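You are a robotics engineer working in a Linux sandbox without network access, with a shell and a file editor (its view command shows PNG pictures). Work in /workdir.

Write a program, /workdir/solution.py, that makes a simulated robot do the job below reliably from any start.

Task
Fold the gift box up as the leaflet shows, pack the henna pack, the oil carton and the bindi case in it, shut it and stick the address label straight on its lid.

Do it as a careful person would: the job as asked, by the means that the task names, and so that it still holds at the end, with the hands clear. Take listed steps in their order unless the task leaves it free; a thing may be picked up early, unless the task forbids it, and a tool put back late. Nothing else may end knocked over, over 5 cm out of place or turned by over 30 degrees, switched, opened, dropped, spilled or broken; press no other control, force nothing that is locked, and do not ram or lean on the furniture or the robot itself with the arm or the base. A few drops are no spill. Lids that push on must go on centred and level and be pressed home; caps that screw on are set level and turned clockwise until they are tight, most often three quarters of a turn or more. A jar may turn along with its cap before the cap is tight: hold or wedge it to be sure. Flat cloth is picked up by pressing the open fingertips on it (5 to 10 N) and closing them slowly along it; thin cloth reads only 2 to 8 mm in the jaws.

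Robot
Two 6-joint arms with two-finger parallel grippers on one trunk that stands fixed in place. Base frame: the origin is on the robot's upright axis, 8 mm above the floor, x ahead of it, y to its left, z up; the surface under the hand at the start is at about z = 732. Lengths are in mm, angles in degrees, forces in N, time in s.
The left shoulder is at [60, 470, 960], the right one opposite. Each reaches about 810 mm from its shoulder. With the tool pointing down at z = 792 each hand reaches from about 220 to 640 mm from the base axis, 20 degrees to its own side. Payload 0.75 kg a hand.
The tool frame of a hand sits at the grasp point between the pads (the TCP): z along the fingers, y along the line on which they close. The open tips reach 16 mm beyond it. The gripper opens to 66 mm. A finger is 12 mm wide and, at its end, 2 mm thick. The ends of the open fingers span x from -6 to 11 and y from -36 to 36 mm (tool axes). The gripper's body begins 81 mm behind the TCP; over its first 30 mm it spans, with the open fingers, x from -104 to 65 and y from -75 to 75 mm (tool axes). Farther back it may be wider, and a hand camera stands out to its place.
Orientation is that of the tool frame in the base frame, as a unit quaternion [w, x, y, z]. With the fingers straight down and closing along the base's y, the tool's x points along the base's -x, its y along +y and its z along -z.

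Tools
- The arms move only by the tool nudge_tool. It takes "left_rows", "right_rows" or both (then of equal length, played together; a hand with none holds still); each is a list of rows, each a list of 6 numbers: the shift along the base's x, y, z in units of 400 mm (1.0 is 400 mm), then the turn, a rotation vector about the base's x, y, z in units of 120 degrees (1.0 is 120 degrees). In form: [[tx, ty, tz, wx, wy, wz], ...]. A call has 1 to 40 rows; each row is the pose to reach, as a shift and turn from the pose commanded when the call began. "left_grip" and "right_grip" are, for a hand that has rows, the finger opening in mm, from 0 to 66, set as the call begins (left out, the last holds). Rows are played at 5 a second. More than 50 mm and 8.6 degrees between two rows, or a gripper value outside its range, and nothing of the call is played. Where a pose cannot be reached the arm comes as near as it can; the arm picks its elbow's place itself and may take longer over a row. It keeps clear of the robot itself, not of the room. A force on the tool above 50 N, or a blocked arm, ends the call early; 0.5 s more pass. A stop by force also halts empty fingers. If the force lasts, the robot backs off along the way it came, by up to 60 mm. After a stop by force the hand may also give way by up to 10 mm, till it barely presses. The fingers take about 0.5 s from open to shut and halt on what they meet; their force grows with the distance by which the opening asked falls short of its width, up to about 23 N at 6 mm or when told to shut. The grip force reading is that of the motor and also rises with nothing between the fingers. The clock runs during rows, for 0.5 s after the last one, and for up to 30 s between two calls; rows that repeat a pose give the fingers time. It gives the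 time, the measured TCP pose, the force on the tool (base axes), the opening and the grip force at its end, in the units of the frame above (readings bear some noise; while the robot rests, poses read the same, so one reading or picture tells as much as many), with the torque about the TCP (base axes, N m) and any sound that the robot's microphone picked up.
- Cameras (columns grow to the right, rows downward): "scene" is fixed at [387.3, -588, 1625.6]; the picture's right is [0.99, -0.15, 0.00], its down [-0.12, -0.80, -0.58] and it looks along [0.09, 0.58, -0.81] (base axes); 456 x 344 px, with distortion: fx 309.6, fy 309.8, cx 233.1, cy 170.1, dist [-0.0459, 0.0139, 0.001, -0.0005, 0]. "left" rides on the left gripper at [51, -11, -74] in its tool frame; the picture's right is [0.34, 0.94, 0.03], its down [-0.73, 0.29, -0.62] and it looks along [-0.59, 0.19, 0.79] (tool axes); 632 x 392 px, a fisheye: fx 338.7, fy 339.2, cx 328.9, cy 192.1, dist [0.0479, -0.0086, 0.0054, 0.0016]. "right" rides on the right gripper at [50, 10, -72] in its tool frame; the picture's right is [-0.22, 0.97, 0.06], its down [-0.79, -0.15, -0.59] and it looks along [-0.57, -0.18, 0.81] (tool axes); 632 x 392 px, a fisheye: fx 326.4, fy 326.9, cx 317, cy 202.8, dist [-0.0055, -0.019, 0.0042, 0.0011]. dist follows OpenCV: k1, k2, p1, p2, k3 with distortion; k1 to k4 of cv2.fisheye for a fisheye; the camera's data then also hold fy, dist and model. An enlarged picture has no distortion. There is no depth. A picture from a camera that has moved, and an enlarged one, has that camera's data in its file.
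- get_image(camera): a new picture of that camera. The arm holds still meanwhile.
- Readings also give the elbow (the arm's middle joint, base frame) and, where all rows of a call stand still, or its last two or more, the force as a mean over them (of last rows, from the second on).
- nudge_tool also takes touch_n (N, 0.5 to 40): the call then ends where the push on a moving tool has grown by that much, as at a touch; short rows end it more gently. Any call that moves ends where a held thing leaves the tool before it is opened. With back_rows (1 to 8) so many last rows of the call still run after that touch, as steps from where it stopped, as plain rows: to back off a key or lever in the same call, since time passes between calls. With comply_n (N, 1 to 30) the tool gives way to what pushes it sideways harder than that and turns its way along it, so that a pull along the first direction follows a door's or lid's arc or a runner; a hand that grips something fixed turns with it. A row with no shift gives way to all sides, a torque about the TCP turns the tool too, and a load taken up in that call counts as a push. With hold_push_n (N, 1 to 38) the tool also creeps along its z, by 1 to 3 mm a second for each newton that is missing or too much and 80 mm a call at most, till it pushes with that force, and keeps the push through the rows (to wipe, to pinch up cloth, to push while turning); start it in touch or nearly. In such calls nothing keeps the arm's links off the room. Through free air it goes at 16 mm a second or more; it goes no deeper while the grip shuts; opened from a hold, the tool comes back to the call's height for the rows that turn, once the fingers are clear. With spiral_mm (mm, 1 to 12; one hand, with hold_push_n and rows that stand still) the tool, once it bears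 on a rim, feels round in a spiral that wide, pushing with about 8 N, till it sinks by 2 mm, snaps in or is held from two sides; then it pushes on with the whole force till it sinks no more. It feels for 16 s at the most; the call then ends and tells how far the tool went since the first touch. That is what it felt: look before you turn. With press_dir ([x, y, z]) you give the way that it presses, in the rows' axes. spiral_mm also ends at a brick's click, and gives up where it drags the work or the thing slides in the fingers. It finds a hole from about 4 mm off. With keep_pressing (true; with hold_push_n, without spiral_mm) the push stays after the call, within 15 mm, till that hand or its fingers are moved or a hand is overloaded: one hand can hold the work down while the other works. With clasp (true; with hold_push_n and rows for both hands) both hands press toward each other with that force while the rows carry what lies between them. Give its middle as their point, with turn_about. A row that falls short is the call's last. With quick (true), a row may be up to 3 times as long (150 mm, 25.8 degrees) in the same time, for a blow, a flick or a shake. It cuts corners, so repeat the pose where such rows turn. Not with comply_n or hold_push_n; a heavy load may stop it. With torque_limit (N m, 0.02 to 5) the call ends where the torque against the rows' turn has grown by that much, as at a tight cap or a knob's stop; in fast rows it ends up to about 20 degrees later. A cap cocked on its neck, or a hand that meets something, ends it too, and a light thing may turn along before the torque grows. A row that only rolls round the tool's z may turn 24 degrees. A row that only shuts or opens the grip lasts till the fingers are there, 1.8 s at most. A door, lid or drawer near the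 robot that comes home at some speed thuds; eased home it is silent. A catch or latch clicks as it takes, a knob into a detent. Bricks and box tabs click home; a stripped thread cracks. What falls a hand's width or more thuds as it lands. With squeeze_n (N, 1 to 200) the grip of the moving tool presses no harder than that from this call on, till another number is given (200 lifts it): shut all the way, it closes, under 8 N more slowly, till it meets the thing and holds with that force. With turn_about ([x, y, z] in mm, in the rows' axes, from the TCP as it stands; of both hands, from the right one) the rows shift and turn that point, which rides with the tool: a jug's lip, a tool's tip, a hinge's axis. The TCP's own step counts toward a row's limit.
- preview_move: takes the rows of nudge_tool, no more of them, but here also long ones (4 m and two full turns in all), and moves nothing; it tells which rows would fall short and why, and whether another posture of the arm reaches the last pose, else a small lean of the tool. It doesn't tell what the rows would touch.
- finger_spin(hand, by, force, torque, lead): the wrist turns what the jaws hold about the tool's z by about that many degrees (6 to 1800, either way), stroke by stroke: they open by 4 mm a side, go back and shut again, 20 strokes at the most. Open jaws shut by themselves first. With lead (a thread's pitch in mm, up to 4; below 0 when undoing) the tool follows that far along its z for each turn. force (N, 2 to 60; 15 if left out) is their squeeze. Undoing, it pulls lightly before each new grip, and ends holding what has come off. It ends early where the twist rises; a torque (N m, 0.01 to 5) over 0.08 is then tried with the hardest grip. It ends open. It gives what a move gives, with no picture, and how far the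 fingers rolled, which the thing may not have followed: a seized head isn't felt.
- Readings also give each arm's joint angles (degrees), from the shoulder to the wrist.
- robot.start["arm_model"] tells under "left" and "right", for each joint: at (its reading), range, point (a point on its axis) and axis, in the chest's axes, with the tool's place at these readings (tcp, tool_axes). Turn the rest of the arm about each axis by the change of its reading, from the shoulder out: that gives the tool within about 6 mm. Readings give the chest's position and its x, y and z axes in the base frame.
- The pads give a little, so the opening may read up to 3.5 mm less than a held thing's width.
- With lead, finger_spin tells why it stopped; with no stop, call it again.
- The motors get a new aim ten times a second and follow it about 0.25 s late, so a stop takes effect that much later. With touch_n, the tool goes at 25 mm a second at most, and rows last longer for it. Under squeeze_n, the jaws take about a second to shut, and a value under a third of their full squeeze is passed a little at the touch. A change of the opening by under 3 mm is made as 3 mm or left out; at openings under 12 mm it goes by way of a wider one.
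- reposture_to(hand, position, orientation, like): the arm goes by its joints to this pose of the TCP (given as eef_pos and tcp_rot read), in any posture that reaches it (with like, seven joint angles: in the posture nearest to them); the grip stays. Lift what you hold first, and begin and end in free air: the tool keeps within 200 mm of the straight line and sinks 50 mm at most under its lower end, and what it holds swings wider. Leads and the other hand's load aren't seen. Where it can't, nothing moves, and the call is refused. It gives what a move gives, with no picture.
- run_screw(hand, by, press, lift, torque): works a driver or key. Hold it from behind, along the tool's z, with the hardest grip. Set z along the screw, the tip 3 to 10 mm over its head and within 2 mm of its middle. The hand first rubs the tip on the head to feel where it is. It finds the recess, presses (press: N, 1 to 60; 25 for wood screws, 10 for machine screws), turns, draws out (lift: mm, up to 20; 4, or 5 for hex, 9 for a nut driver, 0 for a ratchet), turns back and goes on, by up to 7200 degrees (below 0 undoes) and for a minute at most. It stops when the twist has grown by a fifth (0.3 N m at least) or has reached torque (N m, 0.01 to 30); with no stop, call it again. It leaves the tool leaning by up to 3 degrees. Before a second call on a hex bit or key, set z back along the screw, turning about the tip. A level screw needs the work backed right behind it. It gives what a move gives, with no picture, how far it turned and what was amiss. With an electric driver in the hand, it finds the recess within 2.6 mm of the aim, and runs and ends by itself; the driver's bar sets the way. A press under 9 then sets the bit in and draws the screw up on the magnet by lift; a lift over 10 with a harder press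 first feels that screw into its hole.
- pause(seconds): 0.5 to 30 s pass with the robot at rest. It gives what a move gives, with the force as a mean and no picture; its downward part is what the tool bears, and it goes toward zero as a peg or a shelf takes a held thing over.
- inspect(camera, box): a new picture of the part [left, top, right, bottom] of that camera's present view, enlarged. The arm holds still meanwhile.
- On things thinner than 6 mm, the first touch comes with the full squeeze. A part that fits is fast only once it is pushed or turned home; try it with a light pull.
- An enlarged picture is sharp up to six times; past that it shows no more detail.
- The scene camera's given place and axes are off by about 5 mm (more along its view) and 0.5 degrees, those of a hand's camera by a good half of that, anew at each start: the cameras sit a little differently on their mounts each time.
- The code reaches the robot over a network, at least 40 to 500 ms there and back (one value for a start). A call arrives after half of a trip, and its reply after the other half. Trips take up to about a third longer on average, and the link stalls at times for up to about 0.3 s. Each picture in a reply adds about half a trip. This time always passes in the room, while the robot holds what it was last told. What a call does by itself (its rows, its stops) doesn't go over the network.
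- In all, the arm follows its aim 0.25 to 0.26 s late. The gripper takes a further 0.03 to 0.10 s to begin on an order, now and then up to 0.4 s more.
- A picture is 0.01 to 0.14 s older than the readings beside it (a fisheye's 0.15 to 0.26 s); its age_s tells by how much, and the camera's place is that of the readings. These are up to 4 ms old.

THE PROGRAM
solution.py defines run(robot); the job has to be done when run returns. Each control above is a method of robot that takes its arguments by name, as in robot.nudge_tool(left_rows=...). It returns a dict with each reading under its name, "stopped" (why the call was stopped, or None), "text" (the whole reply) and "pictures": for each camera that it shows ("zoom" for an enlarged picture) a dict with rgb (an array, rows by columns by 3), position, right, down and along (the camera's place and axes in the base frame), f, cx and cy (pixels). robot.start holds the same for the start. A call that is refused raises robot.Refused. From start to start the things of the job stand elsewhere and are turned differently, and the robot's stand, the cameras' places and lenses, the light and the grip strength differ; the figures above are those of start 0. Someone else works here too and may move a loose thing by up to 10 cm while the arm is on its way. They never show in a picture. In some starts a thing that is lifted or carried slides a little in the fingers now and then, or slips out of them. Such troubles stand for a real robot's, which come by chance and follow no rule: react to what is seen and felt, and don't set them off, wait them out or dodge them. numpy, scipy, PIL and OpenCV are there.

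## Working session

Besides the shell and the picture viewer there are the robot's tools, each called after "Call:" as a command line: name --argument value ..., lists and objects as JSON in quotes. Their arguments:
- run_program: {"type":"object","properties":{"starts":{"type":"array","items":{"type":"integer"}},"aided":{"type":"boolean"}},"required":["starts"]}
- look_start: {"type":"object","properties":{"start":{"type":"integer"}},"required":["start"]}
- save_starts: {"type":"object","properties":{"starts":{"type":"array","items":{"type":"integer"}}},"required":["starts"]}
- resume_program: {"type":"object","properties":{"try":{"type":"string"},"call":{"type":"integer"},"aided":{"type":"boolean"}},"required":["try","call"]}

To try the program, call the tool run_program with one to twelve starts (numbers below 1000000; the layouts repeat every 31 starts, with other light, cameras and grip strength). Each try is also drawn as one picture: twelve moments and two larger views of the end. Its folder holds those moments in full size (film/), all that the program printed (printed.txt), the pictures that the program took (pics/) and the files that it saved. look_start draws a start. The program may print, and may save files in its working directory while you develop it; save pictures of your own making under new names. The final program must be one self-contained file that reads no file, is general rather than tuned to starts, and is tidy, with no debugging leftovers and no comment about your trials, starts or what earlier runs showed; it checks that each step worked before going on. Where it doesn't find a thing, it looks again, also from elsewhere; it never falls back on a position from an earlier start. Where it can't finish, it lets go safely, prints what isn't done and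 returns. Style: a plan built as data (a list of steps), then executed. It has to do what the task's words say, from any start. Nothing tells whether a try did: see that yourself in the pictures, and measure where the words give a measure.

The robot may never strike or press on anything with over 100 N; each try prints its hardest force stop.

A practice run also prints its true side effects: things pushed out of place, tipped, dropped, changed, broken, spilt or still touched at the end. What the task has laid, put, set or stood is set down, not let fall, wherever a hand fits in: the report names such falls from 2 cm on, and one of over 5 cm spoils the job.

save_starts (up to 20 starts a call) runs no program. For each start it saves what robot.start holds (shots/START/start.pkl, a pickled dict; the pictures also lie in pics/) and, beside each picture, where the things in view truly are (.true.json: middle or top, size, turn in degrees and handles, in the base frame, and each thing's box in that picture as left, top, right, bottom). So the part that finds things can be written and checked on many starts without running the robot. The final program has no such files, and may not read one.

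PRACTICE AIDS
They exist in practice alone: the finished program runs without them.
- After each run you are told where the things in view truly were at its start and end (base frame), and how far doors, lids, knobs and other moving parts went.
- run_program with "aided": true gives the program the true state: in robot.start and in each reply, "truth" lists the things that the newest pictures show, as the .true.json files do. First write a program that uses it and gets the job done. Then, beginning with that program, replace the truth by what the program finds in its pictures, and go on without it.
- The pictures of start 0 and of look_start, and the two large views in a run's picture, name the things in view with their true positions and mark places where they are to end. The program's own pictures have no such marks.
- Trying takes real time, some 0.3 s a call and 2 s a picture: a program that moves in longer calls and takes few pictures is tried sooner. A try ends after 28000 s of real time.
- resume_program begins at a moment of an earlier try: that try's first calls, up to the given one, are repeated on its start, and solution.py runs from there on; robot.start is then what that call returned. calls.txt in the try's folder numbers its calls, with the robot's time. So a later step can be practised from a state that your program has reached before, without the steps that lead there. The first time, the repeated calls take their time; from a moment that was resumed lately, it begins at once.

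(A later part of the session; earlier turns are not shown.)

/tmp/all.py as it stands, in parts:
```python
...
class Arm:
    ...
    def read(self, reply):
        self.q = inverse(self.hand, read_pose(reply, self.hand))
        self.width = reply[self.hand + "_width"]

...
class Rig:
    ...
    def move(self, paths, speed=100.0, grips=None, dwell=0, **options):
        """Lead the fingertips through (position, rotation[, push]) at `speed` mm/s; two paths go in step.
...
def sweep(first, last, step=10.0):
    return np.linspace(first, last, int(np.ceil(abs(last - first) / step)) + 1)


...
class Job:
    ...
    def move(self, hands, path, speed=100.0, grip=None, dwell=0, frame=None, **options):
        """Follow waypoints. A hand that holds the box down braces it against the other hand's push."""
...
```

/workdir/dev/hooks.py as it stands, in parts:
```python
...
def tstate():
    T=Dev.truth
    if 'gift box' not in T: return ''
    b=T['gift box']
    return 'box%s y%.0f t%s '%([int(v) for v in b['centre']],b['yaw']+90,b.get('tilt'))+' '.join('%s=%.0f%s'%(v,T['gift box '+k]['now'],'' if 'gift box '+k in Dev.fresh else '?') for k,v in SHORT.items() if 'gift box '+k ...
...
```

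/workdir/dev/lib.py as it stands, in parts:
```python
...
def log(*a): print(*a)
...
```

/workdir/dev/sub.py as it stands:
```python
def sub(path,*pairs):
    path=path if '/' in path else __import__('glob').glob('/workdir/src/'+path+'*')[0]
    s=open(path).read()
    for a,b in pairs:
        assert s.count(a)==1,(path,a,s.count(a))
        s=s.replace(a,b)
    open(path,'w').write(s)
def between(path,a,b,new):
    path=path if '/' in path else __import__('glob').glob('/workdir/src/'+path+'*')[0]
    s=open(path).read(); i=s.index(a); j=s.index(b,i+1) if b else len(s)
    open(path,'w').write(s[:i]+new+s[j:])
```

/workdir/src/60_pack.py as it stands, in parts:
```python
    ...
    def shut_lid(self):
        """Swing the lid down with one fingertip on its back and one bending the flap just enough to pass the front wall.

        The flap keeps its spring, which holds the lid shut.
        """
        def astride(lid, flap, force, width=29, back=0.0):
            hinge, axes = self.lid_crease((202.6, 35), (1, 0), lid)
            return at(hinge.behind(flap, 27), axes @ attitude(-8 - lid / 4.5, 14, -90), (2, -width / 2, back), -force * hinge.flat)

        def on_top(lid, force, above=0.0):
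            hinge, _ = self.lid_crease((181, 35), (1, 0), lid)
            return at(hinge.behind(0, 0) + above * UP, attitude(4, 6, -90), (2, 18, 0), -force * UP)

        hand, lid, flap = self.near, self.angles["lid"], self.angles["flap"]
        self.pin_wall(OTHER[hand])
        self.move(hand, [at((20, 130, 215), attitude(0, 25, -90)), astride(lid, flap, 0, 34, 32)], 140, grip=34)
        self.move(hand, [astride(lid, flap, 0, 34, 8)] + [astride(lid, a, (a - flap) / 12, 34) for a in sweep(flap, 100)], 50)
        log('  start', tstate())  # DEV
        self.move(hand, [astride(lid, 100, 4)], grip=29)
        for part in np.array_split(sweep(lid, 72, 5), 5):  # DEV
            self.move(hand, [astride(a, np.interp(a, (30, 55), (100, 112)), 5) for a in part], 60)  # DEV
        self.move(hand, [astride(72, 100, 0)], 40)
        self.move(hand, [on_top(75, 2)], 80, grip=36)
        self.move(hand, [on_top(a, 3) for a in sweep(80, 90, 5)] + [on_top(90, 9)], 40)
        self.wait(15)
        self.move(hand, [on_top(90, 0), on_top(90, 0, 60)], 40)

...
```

```bash
cd /workdir && cat src/50_job.py src/52_look.py src/54_place.py
```

```text
# ---------------------------------------------------------------- moves in the box's frame

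MIRROR = {"left": np.eye(3), "right": np.diag([1.0, -1, 1])}
NO_PUSH = (0, 0, 0)
GRASP_HEIGHT = 5.0
GENTLE_GRIP = 9.0
KEPT_SHARE = 0.6  # of the angle at which a crease was held
LID_MIDDLE, LID_HEIGHT = 2.0, 52.5


def attitude(back=0.0, out=0.0, roll=0.0):
    """A left hand that leans toward the box's front and to its own side.

    At roll 0 it closes along y, at roll -90 along x with its camera on the outer side.
    """
    return matrix_of([-out, -back, 0]) @ rz(roll) @ DOWN


def at(point, rotation, finger=(0, 0, 0), push=NO_PUSH):
    """The waypoint that puts a spot on the fingertips at a point, pushing there."""
    return vec(*point) - rotation @ vec(*finger), rotation, vec(*push)


def nearer_hand(pose):
    return "left" if pose[0][1] > 0 else "right"


def each(hands):
    return (hands,) if hands in HANDS else hands


def sweep(first, last, step=10.0):
    return np.linspace(first, last, int(np.ceil(abs(last - first) / step)) + 1)


class Hinge:
    """A crease through a point; its panel points one way when flat and another when folded square."""

    def __init__(self, point, flat, square=(0, 0, 1)):
        self.point, self.flat, self.square = vec(*point), vec(*flat), vec(*square)

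    def along(self, angle):
        return self.flat * cos(angle) + self.square * sin(angle)

    def onward(self, angle):
        return self.along(angle + 90)

    def behind(self, angle, radius, depth=CARD / 2):
        return self.point + radius * self.along(angle) - depth * self.onward(angle)


class Job:
    """The robot at work. Waypoints are written for the left hand and mirrored for the right one."""

    def __init__(self, rig):
        self.rig, self.arms = rig, rig.arms
        self.box = self.first_place = None
        self.angles = dict.fromkeys(PANELS, 0.0)
        self.things = {}
        self.clicked = set()
        self.clings = False

    @property
    def near(self):
        return nearer_hand(self.box)

    def placed(self, hand, waypoint, frame=None):
        m, frame, (position, rotation, push) = MIRROR[hand], frame or self.box, waypoint
        return *compose(frame, (m @ position, m @ rotation @ m)), frame[1] @ m @ push

    def move(self, hands, path, speed=100.0, grip=None, dwell=0, frame=None, **options):
        """Follow waypoints. A hand that holds the box down braces it against the other hand's push."""
        paths = {hand: [self.placed(hand, waypoint, frame) for waypoint in path] for hand in each(hands)}
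        grips = None if grip is None else dict.fromkeys(paths, grip)
        for hand, arm in self.arms.items():
            if hand not in paths and arm.push[2] < -20:
                paths[hand] = [(*arm.goal, vec(*-0.7 * push[:2], arm.push[2])) for _, _, push in paths[OTHER[hand]]]
        return self.rig.move(paths, speed, grips, dwell, **options)

    def unplaced(self, hand, pose, frame=None):
        m, (position, rotation) = MIRROR[hand], compose(invert(frame or self.box), pose)
        return m @ position, m @ rotation @ m

    def where(self, hand, finger=(0, 0, 0)):
        return apply(self.unplaced(hand, self.arms[hand].tip), finger)

    def wait(self, seconds):
        self.rig.robot.pause(seconds=seconds)

    def rise(self, hand, height):
        position, rotation = self.unplaced(hand, self.arms[hand].goal)
        if position[2] < height:
            self.move(hand, [at(position, rotation), at((*position[:2], height), rotation)], 120)

    def stand_by(self, hand, roll=-90):
        self.rise(hand, 75)
        self.move(hand, [at((-15, 175, 125), attitude(10, 20, roll))], 150)
        self.arms[hand].trim()

    def is_free(self, hand, tip):
        return self.arms[hand].reaches(tip, 4) and clearance(tip, BODY) > 13

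    def can_follow(self, hand, path, frame=None):
        return all(self.is_free(hand, self.placed(hand, waypoint, frame)[:2]) for waypoint in path)

    def obstacles(self):
        """Points on the robot's body and on the box."""
        poses = panel_poses(self.angles).values()
        return np.vstack([BODY] + [apply(compose(self.box, pose), points[::2]) for pose, (points, _) in zip(poses, Edges.RIMS)])

    def travel(self, hand, target, height, grip=None):
        """Go by the joints from above where the hand is to above a pose, over whatever is in the way."""
        arm, top, obstacles, path = self.arms[hand], self.box[0][2] + height, self.obstacles(), []
        ends = [arm.joints_for((vec(*position[:2], max(position[2], top)), rotation)) for position, rotation in (arm.goal, target[:2])]
        for q in np.linspace(*ends, int(np.abs(ends[1] - ends[0]).max() / 12) + 2):
            position, rotation = arm.tip_at(q)
            position[2] = max(position[2], top)
            while clearance((position, rotation), obstacles) < 10:
                position[2] += 10
            path.append((position, rotation))
        self.rig.move({hand: path}, 160, None if grip is None else {hand: grip})

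    def rest(self, hands):
        for hand in each(hands):
            self.travel(hand, rest_pose(hand), 110)

    def draw_back(self):
        """Let go, and take each hand out of the work along its fingers."""
        for hand, arm in self.arms.items():
            position, rotation = arm.tip
            for distance, grips in ((3, None), (4, {hand: min(66, arm.width + 20)}), (45, None)):
                pose = position - distance * rotation[:, 2], rotation
                if arm.reaches(pose):
                    self.rig.move({hand: [pose]}, 60, grips, 1, squeeze_n=200)

    # ------------------------------------------------------------ looking

    def calibrate(self):
        """Learn both arms' errors and the table's height from pictures of the flat blank."""
        rig = self.rig
        blank = find_blank(rig)
        rig.move({hand: [rest_pose(hand)] for hand in HANDS}, 160)
        shots = {hand: survey_blank(rig, hand, blank) for hand in HANDS}
        if min(map(len, shots.values())) < 7:
            raise Failed("too few pictures show the flat box")
        blank, misses = solve_calibration(rig, shots, blank)
        log("calibration", [len(s) for s in shots.values()], misses.round(1), blank[0], yaw_of(blank))  # DEV
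        if np.sum(misses > 1.8) > 3:
            raise Failed("the pictures of the flat box disagree")
        for arm in self.arms.values():
            arm.learn_servo()
        self.box = self.first_place = blank

    def look_round(self, hand, target, distance):
        """Pictures of a place, each from as new a direction as the arm allows."""
        arm, obstacles, choices, rays = self.arms[hand], self.obstacles(), [], [vec(0, 0, 1)]
        bearing = atan2(*(target - shoulder(hand))[1::-1])
        for lean, tilt, roll in itertools.product(range(-30, 50, 15), range(-30, 31, 15), (-110, -70, -30, 10, 50, 90)):
            tip = viewpoint(self.rig, hand, target, rz(bearing) @ ry(lean) @ rx(tilt) @ rz(roll * SIDE[hand]) @ DOWN, distance)
            q, ray = arm.joints_for(tip), unit(target - compose(tip, self.rig.mounts[hand])[0])
            if (ray[2] < -0.72 and tip[0][2] > self.box[0][2] + 105 and abs(q[3]) < 80
                    and arm.reaches(tip, 9) and clearance(tip, obstacles) > 30):
                choices.append((tip, q, ray))
        while choices:
            merits = [min(45, *(acos(ray @ other) for other in rays)) - 0.3 * acos(-ray[2]) - 0.06 * np.abs(q - arm.q).sum()
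                      for _, q, ray in choices]
            tip, _, ray = choices.pop(int(np.argmax(merits)))
            rays.append(ray)
            self.travel(hand, tip, 105, grip=66)
            self.rig.move({hand: [tip]})
            yield self.rig.look(hand)

    def overview(self, hand, y):
        """Two pictures of the table on a hand's own side."""
        self.rest(hand)
        views = []
        for x, lean in ((250, 22), (380, 8)):
            self.rig.move({hand: [(vec(x, y * SIDE[hand], 1030), rz(-20 * SIDE[hand]) @ ry(lean) @ DOWN)]}, 160, {hand: 66}, 1)
            views.append(self.rig.look(hand))
        return views

    def likely_places(self, hand, name):
        """Where a thing was last seen, where a gift shows on the board, then where pictures from above suggest it."""
        if name in self.things:
            yield self.things.pop(name).pose[0]
        size, bottom = USUAL_SIZES[name], self.box[0][2] + {BOARD: 0, LABEL: FEEDER_HEIGHT}.get(name, USUAL_SIZES[BOARD][2])
        if name not in (BOARD, LABEL):
            board = self.things[BOARD].pose[0]
            yield search_block(itertools.islice(self.look_round(hand, board, 270), 3), name, size, bottom, board, 120).pose[0]
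        for y in (340, 220, 430):
            yield search_block(self.overview(hand, y), name, size, bottom, (430, (y - 40) * SIDE[hand]), 280).pose[0]

    def find(self, name):
        hand = "right" if name == LABEL else "left"
        for place in self.likely_places(hand, name):
            views = []
            for view in itertools.islice(self.look_round(hand, place, 300 if name == BOARD else 210), 3):
                views.append(view)
                block = len(views) > 1 and match_block(views, name, self.box[0][2], place)
                if block:
                    self.things[name] = block
                    return block
        raise Failed(f"the {name} is nowhere to be seen")

    def survey(self, expected):
        """Learn the box's place and its panels' angles from both sides and from the front."""
        ranges = {name: (0, 110) if name in expected else (angle - 10, angle + 10) for name, angle in self.angles.items()
                  if name in expected or (name in ("front", "back", "lid") and self.angles["back"] > 30)}
        angles = dict(self.angles, **expected)
        for hand in sorted(HANDS, key=lambda hand: -self.where(hand)[2]):
            self.stand_by(hand)
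        self.rig.move({hand: [arm.goal] for hand, arm in self.arms.items()}, grips=dict.fromkeys(HANDS, 66), dwell=1)
        views = [self.rig.look(hand) for hand in HANDS]
        for hand in (self.near, OTHER[self.near]):
            self.move(hand, [at((-60, 45, 150), attitude(18, 5, -25))], 150, dwell=1)
            views.append(self.rig.look(hand))
            self.stand_by(hand)
            box, seen = track_box(views, self.box if len(views) == 3 else search_box(views, self.box, angles), angles, ranges)
            evidence = agreement(views, box, seen)
            log('  survey', len(views), '%.0f of %d' % (evidence.sum(), np.count_nonzero(evidence)))  # DEV
            if evidence.sum() > 0.35 * np.count_nonzero(evidence):
                self.box, self.angles = box, seen
                return
        raise Failed("the box does not look as it should")

    def stands(self, expected, slack):
        """Whether panels are seen at the angles expected."""
        self.survey(expected)
        return all(abs(self.angles[name] - angle) <= slack for name, angle in expected.items())

    # ------------------------------------------------------------ making room

    def room(self, pose, low, high):
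        """How far two sets of points in the box's frame keep from the gift board and from the label feeder."""
        board, feeder = self.things[BOARD], compose(self.things[LABEL].pose, (vec(32, 0, 0), np.eye(3)))
        return min((np.abs(apply(compose(invert(other), pose), points)) - half)[:, :2].max(1).min()
                   for other, half, points in ((board.pose, board.size / 2 + BOARD_RIM, low), (feeder, vec(71, 60, 0), high)))

    def better_place(self, needs):
        """A clearly better place for the box than its present one, or None."""
        low, high = (np.vstack([edge_points(outline, 10)[0] * share for share in (0.6, 1)]) for outline in (needs.low, needs.high))
        footing = [(x, y, 0) for x, y in needs.footing]

        def cost(pose):
            (x, y, _), yaw, hand = pose[0], yaw_of(pose), needs.hand or nearer_hand(pose)
            stretch = np.linalg.norm(apply(pose, MIRROR[hand] @ needs.wrist) - shoulder(hand))
            overhang = OUTLINE[:, 0].min() - apply(compose(invert(self.first_place), pose), footing)[:, 0].min()
            faults = ((needs.xs[0] - x, 1.5), (x - needs.xs[1], 0.4), (needs.ys[0] - y, 1.5), (y - needs.ys[1], 1.5), (abs(y), 0.05),
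                      (abs(yaw), 0.5), (abs(yaw + 2) - 6, 3), (stretch - 565, 1.5), (overhang - 2, 2), (14 - self.room(pose, low, high), 3))
            return sum(weight * max(0, fault) for fault, weight in faults)

        best = min(((vec(x, y, self.box[0][2]), rz(yaw)) for x in range(339, 406, 6) for y in range(-100, 101, 5) for yaw in (-12, -8, -4, 0, 4)),
                   key=lambda pose: cost(pose) + 0.1 * abs(pose[0][0] - 375))
        log('  place', best[0], round(yaw_of(best)), 'cost %.0f now %.0f' % (cost(best), cost(self.box)))  # DEV
        return best if cost(best) + 16 < cost(self.box) else None

    def make_room(self, needs):
        self.survey({})
        start, place = self.box, self.better_place(needs)
        if place:
            (self.drag_box if self.clicked else self.slide_blank)(place)
            self.survey({})
            self.clings |= apart(start, self.box) < 0.35 * apart(start, place)

    def drag_box(self, place):
        """Draw the box to a place by a finished side wall."""
        hand = nearer_hand(blend(self.box, place, 0.5)) if "left" in self.clicked else "right"
        waypoint = self.take_wall(hand, 31)
        self.move(hand, [waypoint], 50, dwell=1, frame=place)
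        self.box = place
        self.free_wall(hand)

    def slide_blank(self, place):
        """Slide the flat blank by the roomiest way: under the fingertips or, if it clings to the table, by two notches."""
        start, rim = self.box, edge_points(OUTLINE, 8)[0]
        corners = [blend(start, place, 0.5)] + [(vec(a[0][0], b[0][1], a[0][2]), turned[1])
                                                for a, b in ((start, place), (place, start)) for turned in (start, place)]
        ways = [[blend(a, b, t) for a, b in ((start, corner), (corner, place)) for t in (0.25, 0.5, 0.75, 1)] for corner in corners]
        way = max(ways, key=lambda way: min(8, *(self.room(pose, rim, rim) for pose in way)))

        def spot(hand, pose, point, force):
            """The hand leans so that the arm stays stretched: a folded arm digs its fingertips in as they slide."""
            point, r, _ = self.placed(hand, at(point, attitude(roll=70)), pose)
            ray = (point - shoulder(hand)) * (1, 1, 0)
            r = matrix_of(np.interp(np.linalg.norm(ray), (510, 650, 730), (8, -29, -44)) * np.cross(UP, unit(ray))) @ r
            return at(point - min(r[2] @ (x, y, 0) for x in (-5, 10) for y in (-2, 2)) * UP, r, push=-force * UP)

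        def both(spots, speed, **options):
            self.rig.move({hand: [spot(hand, *values) for values in spots] for hand in HANDS}, speed, **options)

        landing, seat, force = (vec(109, 104, 0), vec(105.5, 88, 0), 5) if self.clings else (vec(30, 125, CARD), vec(30, 125, CARD), 8)
        both([(start, landing + z * UP, 0) for z in (105, 9)], 150, grips=dict.fromkeys(HANDS, 0))
        both([(start, landing, 0), (start, landing, force), (start, seat, force)], 30)
        both([(pose, seat, force) for pose in way] + [(place, seat, share * force) for share in (1, 0.8, 0.6, 0.4, 0.2, 0)], 45)
        both([(place, seat + z * UP, 0) for z in (5, 72)], 100)
        self.box = place
```

```bash
cd /workdir && cat src/56_fold.py src/37_track.py
```

```text
    # ------------------------------------------------------------ folding

    def pin(self, hand, x, y, spread, lean, force=30.0):
        """Hold the box down with the spread fingertips."""
        r, edge = attitude(0, lean, -90), (10, 0, 0)
        self.rise(hand, 40)
        self.move(hand, [at((x, y, z), r, edge) for z in (90, CARD + 9)], 150, grip=spread)
        self.move(hand, [at((x, y, CARD), r, edge, down * UP) for down in (0, -force)], 30)

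    def pry(self, hand, hinge, radius, inward, r, finger, angle, preloads, effort):
        """Start a flat panel's fold by the friction of one fingertip on its cut edge."""
        edge, inward = hinge.behind(0, radius), vec(*inward)
        outside = edge - 4 * inward
        self.move(hand, [at(outside + 90 * UP, r, finger), at(outside + 8 * UP, r, finger)], 150, grip=66)
        self.move(hand, [at(outside, r, finger), at(outside, r, finger, -6 * UP)], 25)
        edge[2] = self.where(hand, finger)[2]
        for _ in range(4):
            self.move(hand, [at(edge, r, finger, share * preloads[0] * inward - down * UP)
                             for share, down in ((0, 6), (0.5, 7), (1, 6), (1, 5), (1, 4), (1, 3))], 15)
            given = (self.where(hand, finger) - edge) @ inward
            log('  set', self.where(hand, finger) - edge)  # DEV
            if given < 0.5:
                break
            edge = edge + (given + 0.5) * inward
        hinge.point += edge - hinge.behind(0, radius)
        axis, path = np.cross(hinge.flat, hinge.square), [at(edge, r, finger, preloads[0] * inward - down * UP) for down in (2, 1)]
        for share in np.linspace(0, 1, int(angle / 2.5)):
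            a = angle * (0.3 * share + 0.7 * share ** 2)
            preload = np.interp(a, (0.42 * angle, angle), preloads) * matrix_of(a * axis) @ inward
            path.append(at(hinge.behind(a, radius), r, finger, preload + effort * np.tanh(a / 15) * hinge.onward(a)))
        self.move(hand, path, 80, dwell=6)
        log('  miss', self.where(hand, finger) - hinge.behind(angle, radius))  # DEV

    def raise_front(self):
        hand = self.near
        self.pin(OTHER[hand], 29, 10, 40, 45)
        hinge, r, finger = Hinge((-51.6, 29, CARD / 2), (-1, 0, 0)), attitude(9, 16, -90), (10, -33, 0)
        self.pry(hand, hinge, 52.1, (1, 0, 0), r, finger, 66, (17, 12), 4.5)
        self.move(hand, [at(hinge.behind(50, 54), r, finger), at(hinge.behind(45, 66), r, finger)], 60)

    def crease_front(self):
        """Bend the front wall well past upright and hold it there, so that it springs back to about square."""
        hand, hinge, finger = self.near, Hinge((-51.6, 32, CARD / 2), (-1, 0, 0)), (8, -33, 0)
        self.pin(OTHER[hand], 45, 70, 66, 45)
        lean = np.clip((self.box[0][0] - 342) / 2, 4, 14)
        r = attitude(lean, 5, -90)
        self.move(hand, [at((-105, 32, 90), attitude(4, 5, -90), finger), at(hinge.behind(30, 70), r, finger)], 150, grip=66)
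        path = [at(hinge.behind(a, 44), attitude(max(0, lean - a / 8), min(22, 5 + a / 4), -90), finger, min(4.5, a / 15) * hinge.onward(a))
                for a in sweep(15, 140)]
        self.move(hand, [at(hinge.behind(10, 62), r, finger)] + path, 60)
        self.wait(10)
        r = attitude(0, 22, -90)
        self.move(hand, [at(hinge.behind(a, 46), r, finger, max(0, a - 100) / 10 * hinge.onward(a)) for a in sweep(125, 60)]
                  + [at((-80, 45, 80), r, finger)], 80)

    def raise_back(self):
        """Raise the back wall by the flap's side edge: pry it off the table, then wrap the pad round that edge."""
        hand, hinge, inward = self.near, Hinge((51.6, 72, CARD / 2), (1, 0, 0)), vec(0, -1, 0)
        tip, pad, radius = (10, 33, 0), (2, 33, -13), 163

        def wrapped(angle, wrap_angle, slant):
            along, onward = hinge.along(min(angle, 90)), hinge.onward(min(angle, 90))
            y = -inward * cos(wrap_angle) - onward * sin(wrap_angle)
            z = -along * cos(slant) - (onward * cos(wrap_angle) - inward * sin(wrap_angle)) * sin(slant)
            return np.column_stack([np.cross(y, z), y, z])

        def spot(a):
            wrap_angle, slant, preload = (np.interp(a, (7, 30, 60, 75, 90, 118), values) for values in
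                                          ((14, 25, 42, 58, 75, 80), (113, 90, 58, 46, 36, 34), (5, 4, 3, 2, 2, 1.5)))
            return at(hinge.behind(a, radius), wrapped(a, wrap_angle, slant), pad, preload * inward + 1.3 * hinge.onward(a))

        self.pin(OTHER[hand], 14, 10, 60, 45, force=34)
        r = wrapped(0, 8, 120)
        self.pry(hand, hinge, radius, inward, r, tip, 38, (7, 6), 1.3)
        self.move(hand, [at(hinge.behind(30, radius) - 8 * inward, r, tip), at(spot(7)[0] - 8 * inward, spot(7)[1])])
        self.pin(OTHER[hand], -9, 70, 26, 52, force=34)
        self.move(hand, [spot(7)], 25)
        self.move(hand, [spot(a) for a in sweep(15, 118, 8)], 80)
        self.wait(8)
        hinge, r = Hinge((51.6, 58, CARD / 2), (1, 0, 0)), attitude(0, 32, -90)
        self.move(hand, [at(hinge.behind(a, 156), r, (10, 33, 0)) for a in sweep(110, 48)]
                  + [at(hinge.behind(48, 156) + (0, 100, 0), r, (10, 33, 0))], 120)

    def crease_back(self):
        hand, hinge, r = self.near, Hinge((51.6, 58, CARD / 2), (1, 0, 0)), attitude(0, 32, -90)
        self.pin(OTHER[hand], -8, 152, 26, 30)
        finger, first = (10, 25, 0), self.angles["back"] - 14
        self.move(hand, [at(hinge.behind(first, 156) + (0, y, 0), r, finger) for y in (110, 0)], 150, grip=50)
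        self.move(hand, [at(hinge.behind(a, 156), r, finger, 1.3 * hinge.onward(a)) for a in sweep(first, 147)], 90)
        self.wait(10)
        self.move(hand, [at(hinge.behind(a, 156), r, finger) for a in sweep(135, 72)] + [at((75, 130, 200), r)], 120)

    def fold_ears(self, hand):
        """Turn in the two ears of a side, and crease them together with the open fingers."""
        self.pin(OTHER[hand], 0, 110, 60, 38)
        for wall in ("back", "front"):
            if self.angles[f"{hand} {wall} ear"] < 45:
                self.turn_ear(hand, wall)
        r = attitude(0, 52, -90)
        self.move(hand, [at((0, 150, 35), r)], 120, grip=58, dwell=1)
        self.move(hand, [at((0, y, z), r, push=(0, -push, 0)) for y, z, push in ((125, 21, 0), (92, 20, 3))], 50)
        self.move(hand, [at((0, 48, 18), r, push=(0, -5, 0))], 40, grip=66)
        self.wait(11)
        self.move(hand, [at((0, 90, 22), r), at((0, 120, 26), r), at((0, 160, 80), r)], 80)

    def turn_ear(self, hand, wall):
        upright, angle = Hinge((51.6, 85, CARD / 2), (1, 0, 0)), self.angles[wall]
        m = vec(1 if wall == "back" else -1, 1, 1)
        hinge = Hinge(m * upright.behind(angle, 17, 0), (0, 1, 0), m * upright.onward(angle))

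        def spot(a, radius=32, effort=0.0, shift=(0, 0, 0)):
            r = attitude(0, np.interp(a, (0, 115), (30, 55) if wall == "back" else (20, 40)), -90)
            return at(hinge.behind(a, radius, 5) + shift, r, push=effort * hinge.onward(a))

        self.move(hand, [spot(-32, 40, shift=(0, y, z)) for y, z in ((40, 25), (0, 4))], 150, grip=0)
        self.move(hand, [spot(a, effort=1.7) for a in sweep(0, 115, 15)], 70, dwell=5)
        self.move(hand, [spot(85), spot(85, shift=(0, 65, 20))], 120)

    def land_on_ears(self):
        """Lay the flanks of the left hand's open fingers on the two left ears."""
        r, flank = attitude(0, 72, -90), (14.3, 0, -32)
        self.move("left", [at((-15, 115, 90), r, flank), at((0, 93, 65), r, flank)], 120, grip=40)
        self.move("left", [at((2, 91, 63), r, flank)], grip=62, dwell=2)
        self.move("left", [at((2, 90, 53), r, flank), at((2, 90, 51), r, flank, -18 * UP)], 25)

    def draw_ears(self, last):
        """Draw the front and back walls upright by closing the fingers that lie on their ears."""
        r, flank = attitude(0, 72, -90), (14.3, 0, -32)
        for width in sweep(62, last, 11)[1:]:
            self.move("left", [at((2, 89, 49), r, flank, -18 * UP)], 25, grip=width, dwell=1)

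    def square_walls(self):
        self.land_on_ears()
        self.draw_ears(35)
        self.wait(3)

    def raise_side(self, hand):
        """Tip the box onto its back edge, set a pad under the side strip's end, put the box down and swing the strip up."""
        holder, hinge, pivot = OTHER[hand], Hinge((-25, 88.3, CARD / 2), (0, 1, 0)), vec(51.6, 0, 0)
        r, tip, pad = attitude(5, 16, -166), (2, -33, 0), (2, -33, -13)
        hold = self.take_wall(holder, 20 if holder in self.clicked else 35)
        self.move(holder, [at(*compose((pivot - ry(a) @ pivot, ry(a)), hold[:2])) for a in (5, 10, 15)], 30)
        self.move(hand, [at(hinge.behind(9, 120) + z * UP, r, pad) for z in (70, 0)], 150, grip=66)
        self.move(hand, [at(hinge.behind(9, 110), r, pad, -2.5 * hinge.along(9))], 25, dwell=1)
        self.press_down(holder, hold)
        self.move(hand, [at(hinge.behind(a, 109), r, pad, 1.2 * hinge.onward(a) - max(0, 4 - a / 20) * hinge.along(a))
                         for a in sweep(11, 96, 8)], 80)
        self.wait(4)
        self.move(hand, [at(hinge.behind(a, 116), r, tip) for a in sweep(85, 60)] + [at((-22, 170, 125), r, tip)], 120)
        self.free_wall(holder)

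    def roll_right_side(self):
        self.land_on_ears()
        self.stand_side("right")
        self.draw_ears(41 if self.angles["right outer"] < 80 else 50)
        self.roll_side("right")
        self.pinch_side("right")

    def roll_left_side(self):
        self.press_down("right", self.take_wall("right", 12))
        self.stand_side("left")
        self.roll_side("left")
        self.free_wall("right")
        self.stand_by("right")
        self.pinch_side("left")

    def hooked(self, side):
        """Whether a side strip's end is already bent over."""
        return self.angles[side + " top"] + self.angles[side + " inner"] > 70

    def side_locked(self, side):
        """Whether a side wall was heard to click and is seen to stand."""
        square = {f"{side} {name}": 90 for name in ("outer", "top", "inner")}
        if side not in self.clicked:
            self.survey(square)
            return False
        self.angles.update(square, **{f"{side} {wall} ear": 90 for wall in ("front", "back")}, front=89, back=89)
        return self.stands({side + " outer": 90}, 8)

    def take_wall(self, hand, height):
        """Pinch the hand's side wall if that is finished, or else the front wall."""
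        if hand in self.clicked:
            self.stand_by(hand, -160)
            points, r = [(-3, 85, z) for z in (72, height)], attitude(14, 0, -180)
        else:
            hinge, angle = Hinge((-51.6, 42, CARD / 2), (-1, 0, 0)), self.angles["front"]
            points, r = [hinge.behind(angle, z, 0) for z in (72, height)], ry(angle - 90) @ attitude(0, 38, -90)
        self.move(hand, [at(points[0], r)], 120, grip=26)
        self.move(hand, [at(points[1], r)], 80)
        self.rig.grip(hand, 0)
        return at(points[1], r)

    def press_down(self, hand, hold):
        position, r, _ = hold
        self.move(hand, [hold] + [at(position - 3 * UP, r, push=down * UP) for down in (0, -21)], 30)

    def free_wall(self, hand):
        self.rig.move({hand: [(*self.arms[hand].tip, -5 * UP)]})
        self.rig.grip(hand, 38)
        self.rise(hand, 75)

    def stand_side(self, hand):
        """Push a raised, straight side strip upright with the back of the inner finger, and open the fingers."""
        if self.hooked(hand):
            return
        r, outer = attitude(14, 12, -180), Hinge((-3, 88.3, CARD / 2), (0, 1, 0))
        self.move(hand, [at((-3, 192, 125), r), at(outer.behind(30, 122), r)], 150, grip=0)
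        self.move(hand, [at(outer.behind(a, np.interp(a, (36, 72), (104, 102)), 5), r) for a in sweep(36, 72)], 60)
        self.move(hand, [at(outer.behind(88, 98, 5), r, (0, 26, 0))], 25, grip=52, dwell=1)

    def roll_side(self, hand):
        """Roll the strip's end over the ears and get the wall between the fingers."""
        if self.hooked(hand):
            r, pad, outer = attitude(11, 20, -172), (0, -33, -9), Hinge((-3, 88.3, CARD / 2), (0, 1, 0))
            self.move(hand, [at((-3, 148, z), r, pad) for z in (95, 44)], 150, grip=66)
            self.move(hand, [at(outer.behind(a, 53), r, pad, 2.5 * outer.onward(a)) for a in sweep(52, 88)], 60)
        else:
            r, finger, top = attitude(14, 12, -180), (0, 26, 0), Hinge((-3, 85, 56), (0, 0, 1), (0, -1, 0))
            self.move(hand, [at(top.behind(a, 42 - a / 30, 3), r, finger, 2 * top.onward(min(a, 90))) for a in sweep(0, 120)], 60)
        for width, z, out in ((42, 32, 9), (36, 24, 6)):
            self.move(hand, [at((-3, 90.5, z), attitude(14, out, -180), (0, -width / 2, 0), -2 * UP)], 25, grip=width)

    def pinch_side(self, hand):
        """Pinch the wall at its foot, leaning inward so that the closing finger lifts the tab over the floor.

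        Then rock the hand inward from new grips, which draws the inner wall down till its tab clicks.
        """
        def pinch(lean, push=0.0):
            return at((-3, 85, 12), attitude(14, lean, -180), push=-push * UP)

        self.move(hand, [at((-3, 90.5, 11), attitude(14, 0, -180), (0, -18, 0), -2 * UP)], 25)
        heard = ""
        for lean, width in ((-6, 30), (-8, 26), (-10, 26)):
            self.move(hand, [at((-3, 91, 11.5), attitude(14, lean, -180), (0, -width / 2, 0))], 25, grip=width, dwell=1)
            heard += self.move(hand, [pinch(lean)], 25, grip=0, dwell=5)
            if self.arms[hand].width < 10.5:
                break
        for outward in (3, 5, 6, 6):
            if "click" in heard:
                break
            self.rig.grip(hand, 15)
            self.move(hand, [pinch(outward)], 60, dwell=1)
            self.rig.grip(hand, 0)
            heard += self.move(hand, [pinch(outward, 10), pinch(-10, 20), pinch(-10, 20), pinch(-10, 20), pinch(-10, 5)], 30)
        self.rig.grip(hand, 30)
        self.move(hand, [at((-3, 85, 66), attitude(14, -4, -180))], 80)
        if "click" in heard:
            self.clicked.add(hand)


def within(polygon, points):
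    """Which points lie inside a flat polygon."""
    a = np.asarray(polygon, float)
    b, x, y = np.roll(a, -1, 0), points[:, :1], points[:, 1:2]
    crossings = ((a[:, 1] > y) != (b[:, 1] > y)) & (x < a[:, 0] + (y - a[:, 1]) * (b[:, 0] - a[:, 0]) / (b[:, 1] - a[:, 1] + 1e-9))
    return crossings.sum(1) % 2 == 1


class Edges:
    """Those points on the panels' rims at which a view should show pink card ending."""

    RIMS = [edge_points(outline, 5, 4) for *_, outline in PANELS.values()]
    PANEL = np.concatenate([np.full(len(points), i) for i, (points, _) in enumerate(RIMS)])
    POINTS, OUTWARD = (np.vstack(column) for column in zip(*RIMS))
    CUT = ~within(OUTLINE, POINTS + OUTWARD) | ((np.abs(np.abs(POINTS[:, 0]) - 53.3) < 1.1) & (np.abs(POINTS[:, 1]) > 88))
    CLEAR = 0.022

    def __init__(self, view, box, angles):
        self.view = view
        poses = [compose(box, pose) for pose in panel_poses(angles).values()]
        eyes = np.array([apply(invert(pose), view.pose[0]) for pose in poses])
        sight = unit(eyes[self.PANEL] - self.POINTS)
        self.points, self.use = self.POINTS + CARD * UP * (sight[:, 2:] > 0), slice(None)
        points, outward, _ = self.placed(box, angles)
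        hidden, backed = np.abs(sight[:, 2]) < 0.15, np.zeros(len(points), bool)
        for i, (pose, eye, (*_, outline)) in enumerate(zip(poses, eyes, PANELS.values())):
            for reach in (-1.5, 3.5):
                ray = apply(invert(pose), points + reach * outward) - eye
                share = (CARD * (eye[2] > 0) - eye[2]) / (ray[:, 2] + 1e-9)
                hit = within(outline, eye + share[:, None] * ray) & (share > 0) & (self.PANEL != i)
                hidden |= hit & ((1 - share) * np.linalg.norm(ray, axis=1) > 1)
                backed |= hit & (reach > 0)
        cut_face = self.CUT & (np.sum(sight * self.OUTWARD, 1) > 0.3)
        self.use = np.flatnonzero(~hidden & (cut_face | ~backed) & (apply(invert(view.pose), points)[:, 2] > 20))

    def placed(self, box, angles):
        positions, rotations = (np.array(column)[self.PANEL[self.use]] for column in zip(*panel_poses(angles).values()))
        points, outward, tangents = (np.einsum("nij,nj->ni", box[1] @ rotations, v[self.use])
                                     for v in (self.points, self.OUTWARD, np.cross(UP, self.OUTWARD)))
        return points + apply(box, positions), outward, tangents

    def evidence(self, box, angles):
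        """For each point: up to 1 where its edge shows, down to -1 where it is missing, 0 where the robot hides it."""
        if not len(self.use):
            return np.zeros(0)
        fading = self.view.fading(*self.view.rims(*self.placed(box, angles)), np.arange(-2.0, 3)).max(1)
        return np.nan_to_num(np.clip((fading / self.CLEAR - 1) / 0.6, -1, 1))


def agreement(views, box, angles):
    return np.concatenate([Edges(view, box, angles).evidence(box, angles) for view in views])


def search_box(views, box, angles):
    """Rough place of a box that has been pushed aside."""
    shifts = np.array(list(itertools.product(range(-120, 121, 6), range(-120, 121, 6), (0,))))
    images, found = [view.pinkness() for view in views], []
    for turn in range(-30, 31, 5):
        turned, scores = (box[0], rz(turn) @ box[1]), np.zeros(len(shifts))
        for view, image in zip(views, images):
            points, outward, _ = Edges(view, turned, angles).placed(turned, angles)
            inner, outer = (sample(image, view.project((points + d * outward)[::2] + shifts[:, None])) for d in (-5, 5))
            scores += np.nan_to_num(np.clip(inner - outer, -0.1, 0.1)).sum(1)
        found.append((scores.max(), scores.argmax(), turn))
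    _, best, turn = max(found)
    return box[0] + shifts[best], rz(turn) @ box[1]


def refine_box(views, box, angles, free, reaches=(12, 8, 5, 3, 3)):
    """Fit the box's place and the angles of the free panels to the nearest edges."""
    def state(x):
        return (box[0] + vec(*x[:2], 0), rz(x[2]) @ box[1]), dict(angles, **{name: angles.get(name, 0) + d for name, d in zip(free, x[3:])})

    x = np.zeros(3 + len(free))
    for reach in reaches:
        matches, offsets = [], np.arange(-reach - 1, reach + 1.01, 0.5)
        for view in views:
            edges = Edges(view, *state(x))
            if len(edges.use):
                pixels, across = view.rims(*edges.placed(*state(x)))
                shift, strength = strongest(np.sqrt(np.nan_to_num(view.fading(pixels, across, offsets))), offsets, reach)
                found = strength ** 2 > Edges.CLEAR
                edges.use = edges.use[found]
                matches.append((edges, (pixels + across * shift[:, None])[found], across[found]))

        def misfit(x):
            rows = [np.sum((edges.view.project(edges.placed(*state(x))[0]) - target) * across, 1) for edges, target, across in matches]
            return np.concatenate(rows + [x / 8])

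        x = least_squares(misfit, x, loss="cauchy", f_scale=max(0.8, reach / 5), max_nfev=6).x
    return state(x)


def track_box(views, box, angles, ranges):
    """The box's place and its panels' angles, of which those named may lie anywhere in their ranges."""
    for _ in range(2):
        box, angles = refine_box(views, box, angles, [], (12, 7, 4))
        for name, (low, high) in ranges.items():
            best = max(sweep(low, high, 5), key=lambda a: agreement(views, box, dict(angles, **{name: a})).sum() - abs(a - angles.get(name, 0)) / 40)
            angles = dict(angles, **{name: best})
    return refine_box(views, box, angles, list(ranges), (5, 3, 3))
```

```bash
cd /workdir && python3 - <<'E'
exec(open('/workdir/dev/sub.py').read())
sub('60',("""        log('  start', tstate())  # DEV
""",""),("""        for part in np.array_split(sweep(lid, 72, 5), 5):  # DEV
            self.move(hand, [astride(a, np.interp(a, (30, 55), (100, 112)), 5) for a in part], 60)  # DEV
""","""        self.move(hand, [astride(a, np.interp(a, (30, 55), (100, 112)), 5) for a in sweep(lid, 72, 5)], 60)
"""))
E
./V 077 24 25 200; cat dev/lib.py | head -80; ls runs/077*; tail -22 runs/077*/calls.txt | cut -c1-120
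```

```text
#### 24 shut the lid
#604 R [2 -84 65] e[-0.3 0.6 -0.1] F[1 -1 2] w0 | box[389,6,733] y-3 t0 F=90 B=90 lid=6 flap=56 Lfe=89 Lbe=89 Lo=90 Lt=82 Li=97 Lw=89 Rfe=89 Rbe=89 Ro=90 Rt=90 Ri=89 Rw=89 
#605 R [2 -84 57] e[-0.4 0.1 -2.2] F[3 4 18] w0 | Rt=95 Ri=84 
#606 L [38 40 196] e[-2 -1.7 -1.4] F[-6 6 -1] w34 R [2 -84 57] e[-0.4 0 -2.2] F[3 4 18] w0 |  
#607 L [32 33 146] e[-0.2 0.8 1.4] F[0 0 6] w34 R [2 -84 57] e[-0.4 -0 -2.3] F[3 4 19] w0 | lid=7 flap=98 
  start box[389, 6, 733] y-3 t0 F=90 B=90 lid=7 flap=98 Lfe=89? Lbe=89? Lo=90? Lt=82? Li=97? Lw=89 Rfe=89 Rbe=89? Ro=90 Rt=95 Ri=84 Rw=89
#608 L [30 33 146] e[-1.2 0.6 0.1] F[5 -5 4] w29 R [2 -84 57] e[-0.5 -0 -2.3] F[3 4 19] w0 | lid=8 flap=100 
#609 L [15 33 141] e[1 0.8 0.9] F[5 -5 3] w29 R [2 -84 57] e[-0.5 -0 -2.3] F[3 3 19] w0 | B=91 lid=15 flap=102 
#610 L [-5 33 128] e[1.9 0.8 2.2] F[4 -4 4] w29 R [2 -84 57] e[-0.5 -0.2 -2.3] F[6 5 20] w0 | lid=28 flap=104 
#611 L [-19 33 109] e[0.5 0.1 1.9] F[1 -4 2] w29 R [2 -84 57] e[-0.5 -0.2 -2.2] F[6 4 20] w0 | lid=44 flap=111 
#612 L [-28 32 89] e[2.5 0.5 -0.5] F[-1 -2 5] w29 R [2 -84 57] e[-1.7 -1 -2.3] F[4 2 22] w0 | box[391,5,733] y-5 lid=58 flap=115 
#613 L [-33 32 67] e[3.1 1.1 0.9] F[-1 -1 4] w29 R [2 -84 57] e[-1.8 -1 -2.3] F[3 0 22] w0 | box[392,5,733] y-6 lid=72 flap=113 
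#614 L [-39 32 68] e[1.7 0.9 1.4] F[1 -1 0] w28 R [2 -84 57] e[-2 0.1 -1.3] F[1 1 0] w0 | lid=73 flap=102 ['stopped in row 1 (left hand): the held thing left the tool; the comman']
#615 L [-39 32 68] e[0.6 1.2 -0.3] F[1 -2 3] w29 R [2 -84 57] e[-1.6 -0.9 -2.1] F[0 2 21] w0 | box[392,4,733] lid=74 
#616 L [-41 33 73] e[1 -0.4 -0.4] F[-3 4 2] w36 R [2 -84 57] e[-1.6 -0.9 -2.1] F[1 4 20] w0 | lid=76 flap=100 
#617 L [-44 33 54] e[-0.5 1.9 -2.9] F[1 -1 9] w36 R [2 -84 57] e[-1.6 -0.9 -2.1] F[2 5 21] w0 | F=89 lid=92 flap=88 
#619 L [-44 33 114] e[-0.8 0.1 -1.8] F[-0 0 -3] w36 R [2 -84 57] e[-1.7 -0.9 -2.2] F[2 3 21] w0 |  
  seen [397.  -2.] -6.3 err [-0.7 -0.1] -0.0 lid 85/92 Lw 94/89 Lt 90/82 Li 90/97 Rt 90/95 Ri 90/84
CHECK FAILED shut the lid
FAILED 24 Traceback (most recent call last):
<run_path>.Failed: its check failed
  snap 1 failed box[392, 4, 733] y-6 t0 F=89 B=91 lid=92 flap=88 Lfe=89? Lbe=89? Lo=90 Lt=82 Li=97 Lw=89 Rfe=89? Rbe=89? Ro=90 Rt=95 Ri=84 Rw=89
END box[392, 4, 733] y-6 t0 F=89 B=91 lid=92 flap=88 Lfe=89? Lbe=89? Lo=90 Lt=82 Li=97 Lw=89 Rfe=89? Rbe=89? Ro=90 Rt=95 Ri=84 Rw=89
import glob,pickle,sys,json
_s=''.join(open(_f).read() for _f in sorted(glob.glob('/workdir/src/*.py'))); open('/tmp/all.py','w').write(_s); exec(compile(_s,'/tmp/all.py','exec'))
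np.set_printoptions(suppress=True,precision=2,linewidth=220)
def log(*a): print(*a)
def views(run):
    out=[]
    for d in pickle.load(open(sorted(glob.glob('/workdir/runs/'+run+'*'))[0]+'/views.pkl','rb')):
        v=View(dict(d['lens'],rgb=cv2.imdecode(d['png'],1)),d['pose']); v.d=d; out.append(v); [v.hide(apply(d['tips'][h],f)) for h in HANDS for f in finger_shapes(d['widths'][h])] if 'widths' in d else 0
    return out
def save(name,im): cv2.imwrite('/workdir/pics/'+name+'.png',np.ascontiguousarray(im[...,::-1]) if im.ndim==3 else im)
def scatter(sets,w=330,h=260,title=''):
    im=np.full((h,w,3),255,np.uint8); al=np.vstack([np.c_[x,y] for x,y in sets]); lo,hi=al.min(0),al.max(0); hi=hi+1e-6
    f=lambda p:(int(15+(p[0]-lo[0])/(hi[0]-lo[0])*(w-30)),int(h-15-(p[1]-lo[1])/(hi[1]-lo[1])*(h-30)))
    cv2.line(im,f((lo[0],0)),f((hi[0],0)),(200,200,200)); cv2.line(im,f((0,lo[1])),f((0,hi[1])),(200,200,200))
    for (x,y),c in zip(sets,[(255,0,0),(0,0,255),(0,160,0),(200,120,0)]):
        for p in zip(x,y): cv2.circle(im,f(p),2,c,-1)
    cv2.putText(im,'%s x %.1f..%.1f y %.1f..%.1f'%(title,lo[0],hi[0],lo[1],hi[1]),(3,12),0,.4,(0,0,0)); return im
exec(open('/workdir/dev/survey.py').read())
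def overlay(v,box,A,col=(0,255,0),im=None,k=1):
    im=cv2.resize(v.rgb,None,fx=k,fy=k,interpolation=cv2.INTER_CUBIC) if im is None else im
    for n,p in panel_poses(A).items():
        for z in (0,3):
            pts=apply(compose(box,p),edge_points(PANELS[n][3],3,2,0)[0]+z*UP); c=apply(invert(v.pose),pts); u=v.pixels(c)[c[:,2]>5]
            for x,y in (u+.5)*k-.5:
                if 0<=x<im.shape[1]-1 and 0<=y<im.shape[0]-1: im[int(round(y)),int(round(x))]=col
    return im
def start_truth(n):
    T={}
    for f in glob.glob(f'/workdir/shots/{n}/pics/*.true.json'):
        d=json.load(open(f))
        for t in (d if isinstance(d,list) else d['things']): T[t['name']]=t
    return T
def start_views(n):
    s=pickle.load(open(f'/workdir/shots/{n}/start.pkl','rb')); return {c:View(p,camera_pose(p)) for c,p in s['pictures'].items()}

def draw_block(im,v,b,col=(0,255,255)):
    c=b.corners
    for i,j in itertools.combinations(range(8),2):
        if i^j in(1,2,4): cv2.polylines(im,[np.round(v.project(np.linspace(c[i],c[j],8))*8).astype(np.int32)],False,col,1,cv2.LINE_AA,3)
def edge_overlay(v,box,A,k=1,im=None):
    im=cv2.resize(v.rgb,None,fx=k,fy=k) if im is None else im; e=Edges(v,box,A)
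    if not len(e.use): return im
    p,a=v.rims(*e.placed(box,A)); ev=e.evidence(p,a)
    for (x,y),q in zip((p+.5)*k-.5,ev): cv2.circle(im,(int(round(x)),int(round(y))),1,(0,255,0) if q>0 else (0,0,255) if q<0 else (128,128,128),-1)
    return im
def grid(ims,cols,scale=1):
    ims=list(ims)
    while len(ims)%cols: ims.append(ims[0]*0)
    save('m',cv2.resize(np.vstack([np.hstack(ims[i:i+cols]) for i in range(0,len(ims),cols)]),None,fx=scale,fy=scale,interpolation=cv2.INTER_AREA))
calls.txt
film
film.png
log.txt
pics
printed.txt
rec.pkl
s01_failed_s.png
solution.py
states.pkl
views.pkl
608 1235.9 s nudge_tool
609 1237.1 s nudge_tool
610 1238.3 s nudge_tool
611 1239.7 s nudge_tool
612 1241.3 s nudge_tool
613 1242.5 s nudge_tool
614 1244.0 s nudge_tool
615 1245.6 s nudge_tool
616 1248.0 s nudge_tool
617 1249.6 s nudge_tool
618 1265.2 s pause
619 1267.8 s nudge_tool
620 1269.3 s nudge_tool
621 1271.1 s nudge_tool
622 1275.3 s nudge_tool
623 1276.7 s nudge_tool
624 1276.8 s get_image
625 1276.9 s get_image
626 1280.1 s nudge_tool
627 1280.2 s get_image
628 1283.2 s nudge_tool
629 1284.7 s inspect
```

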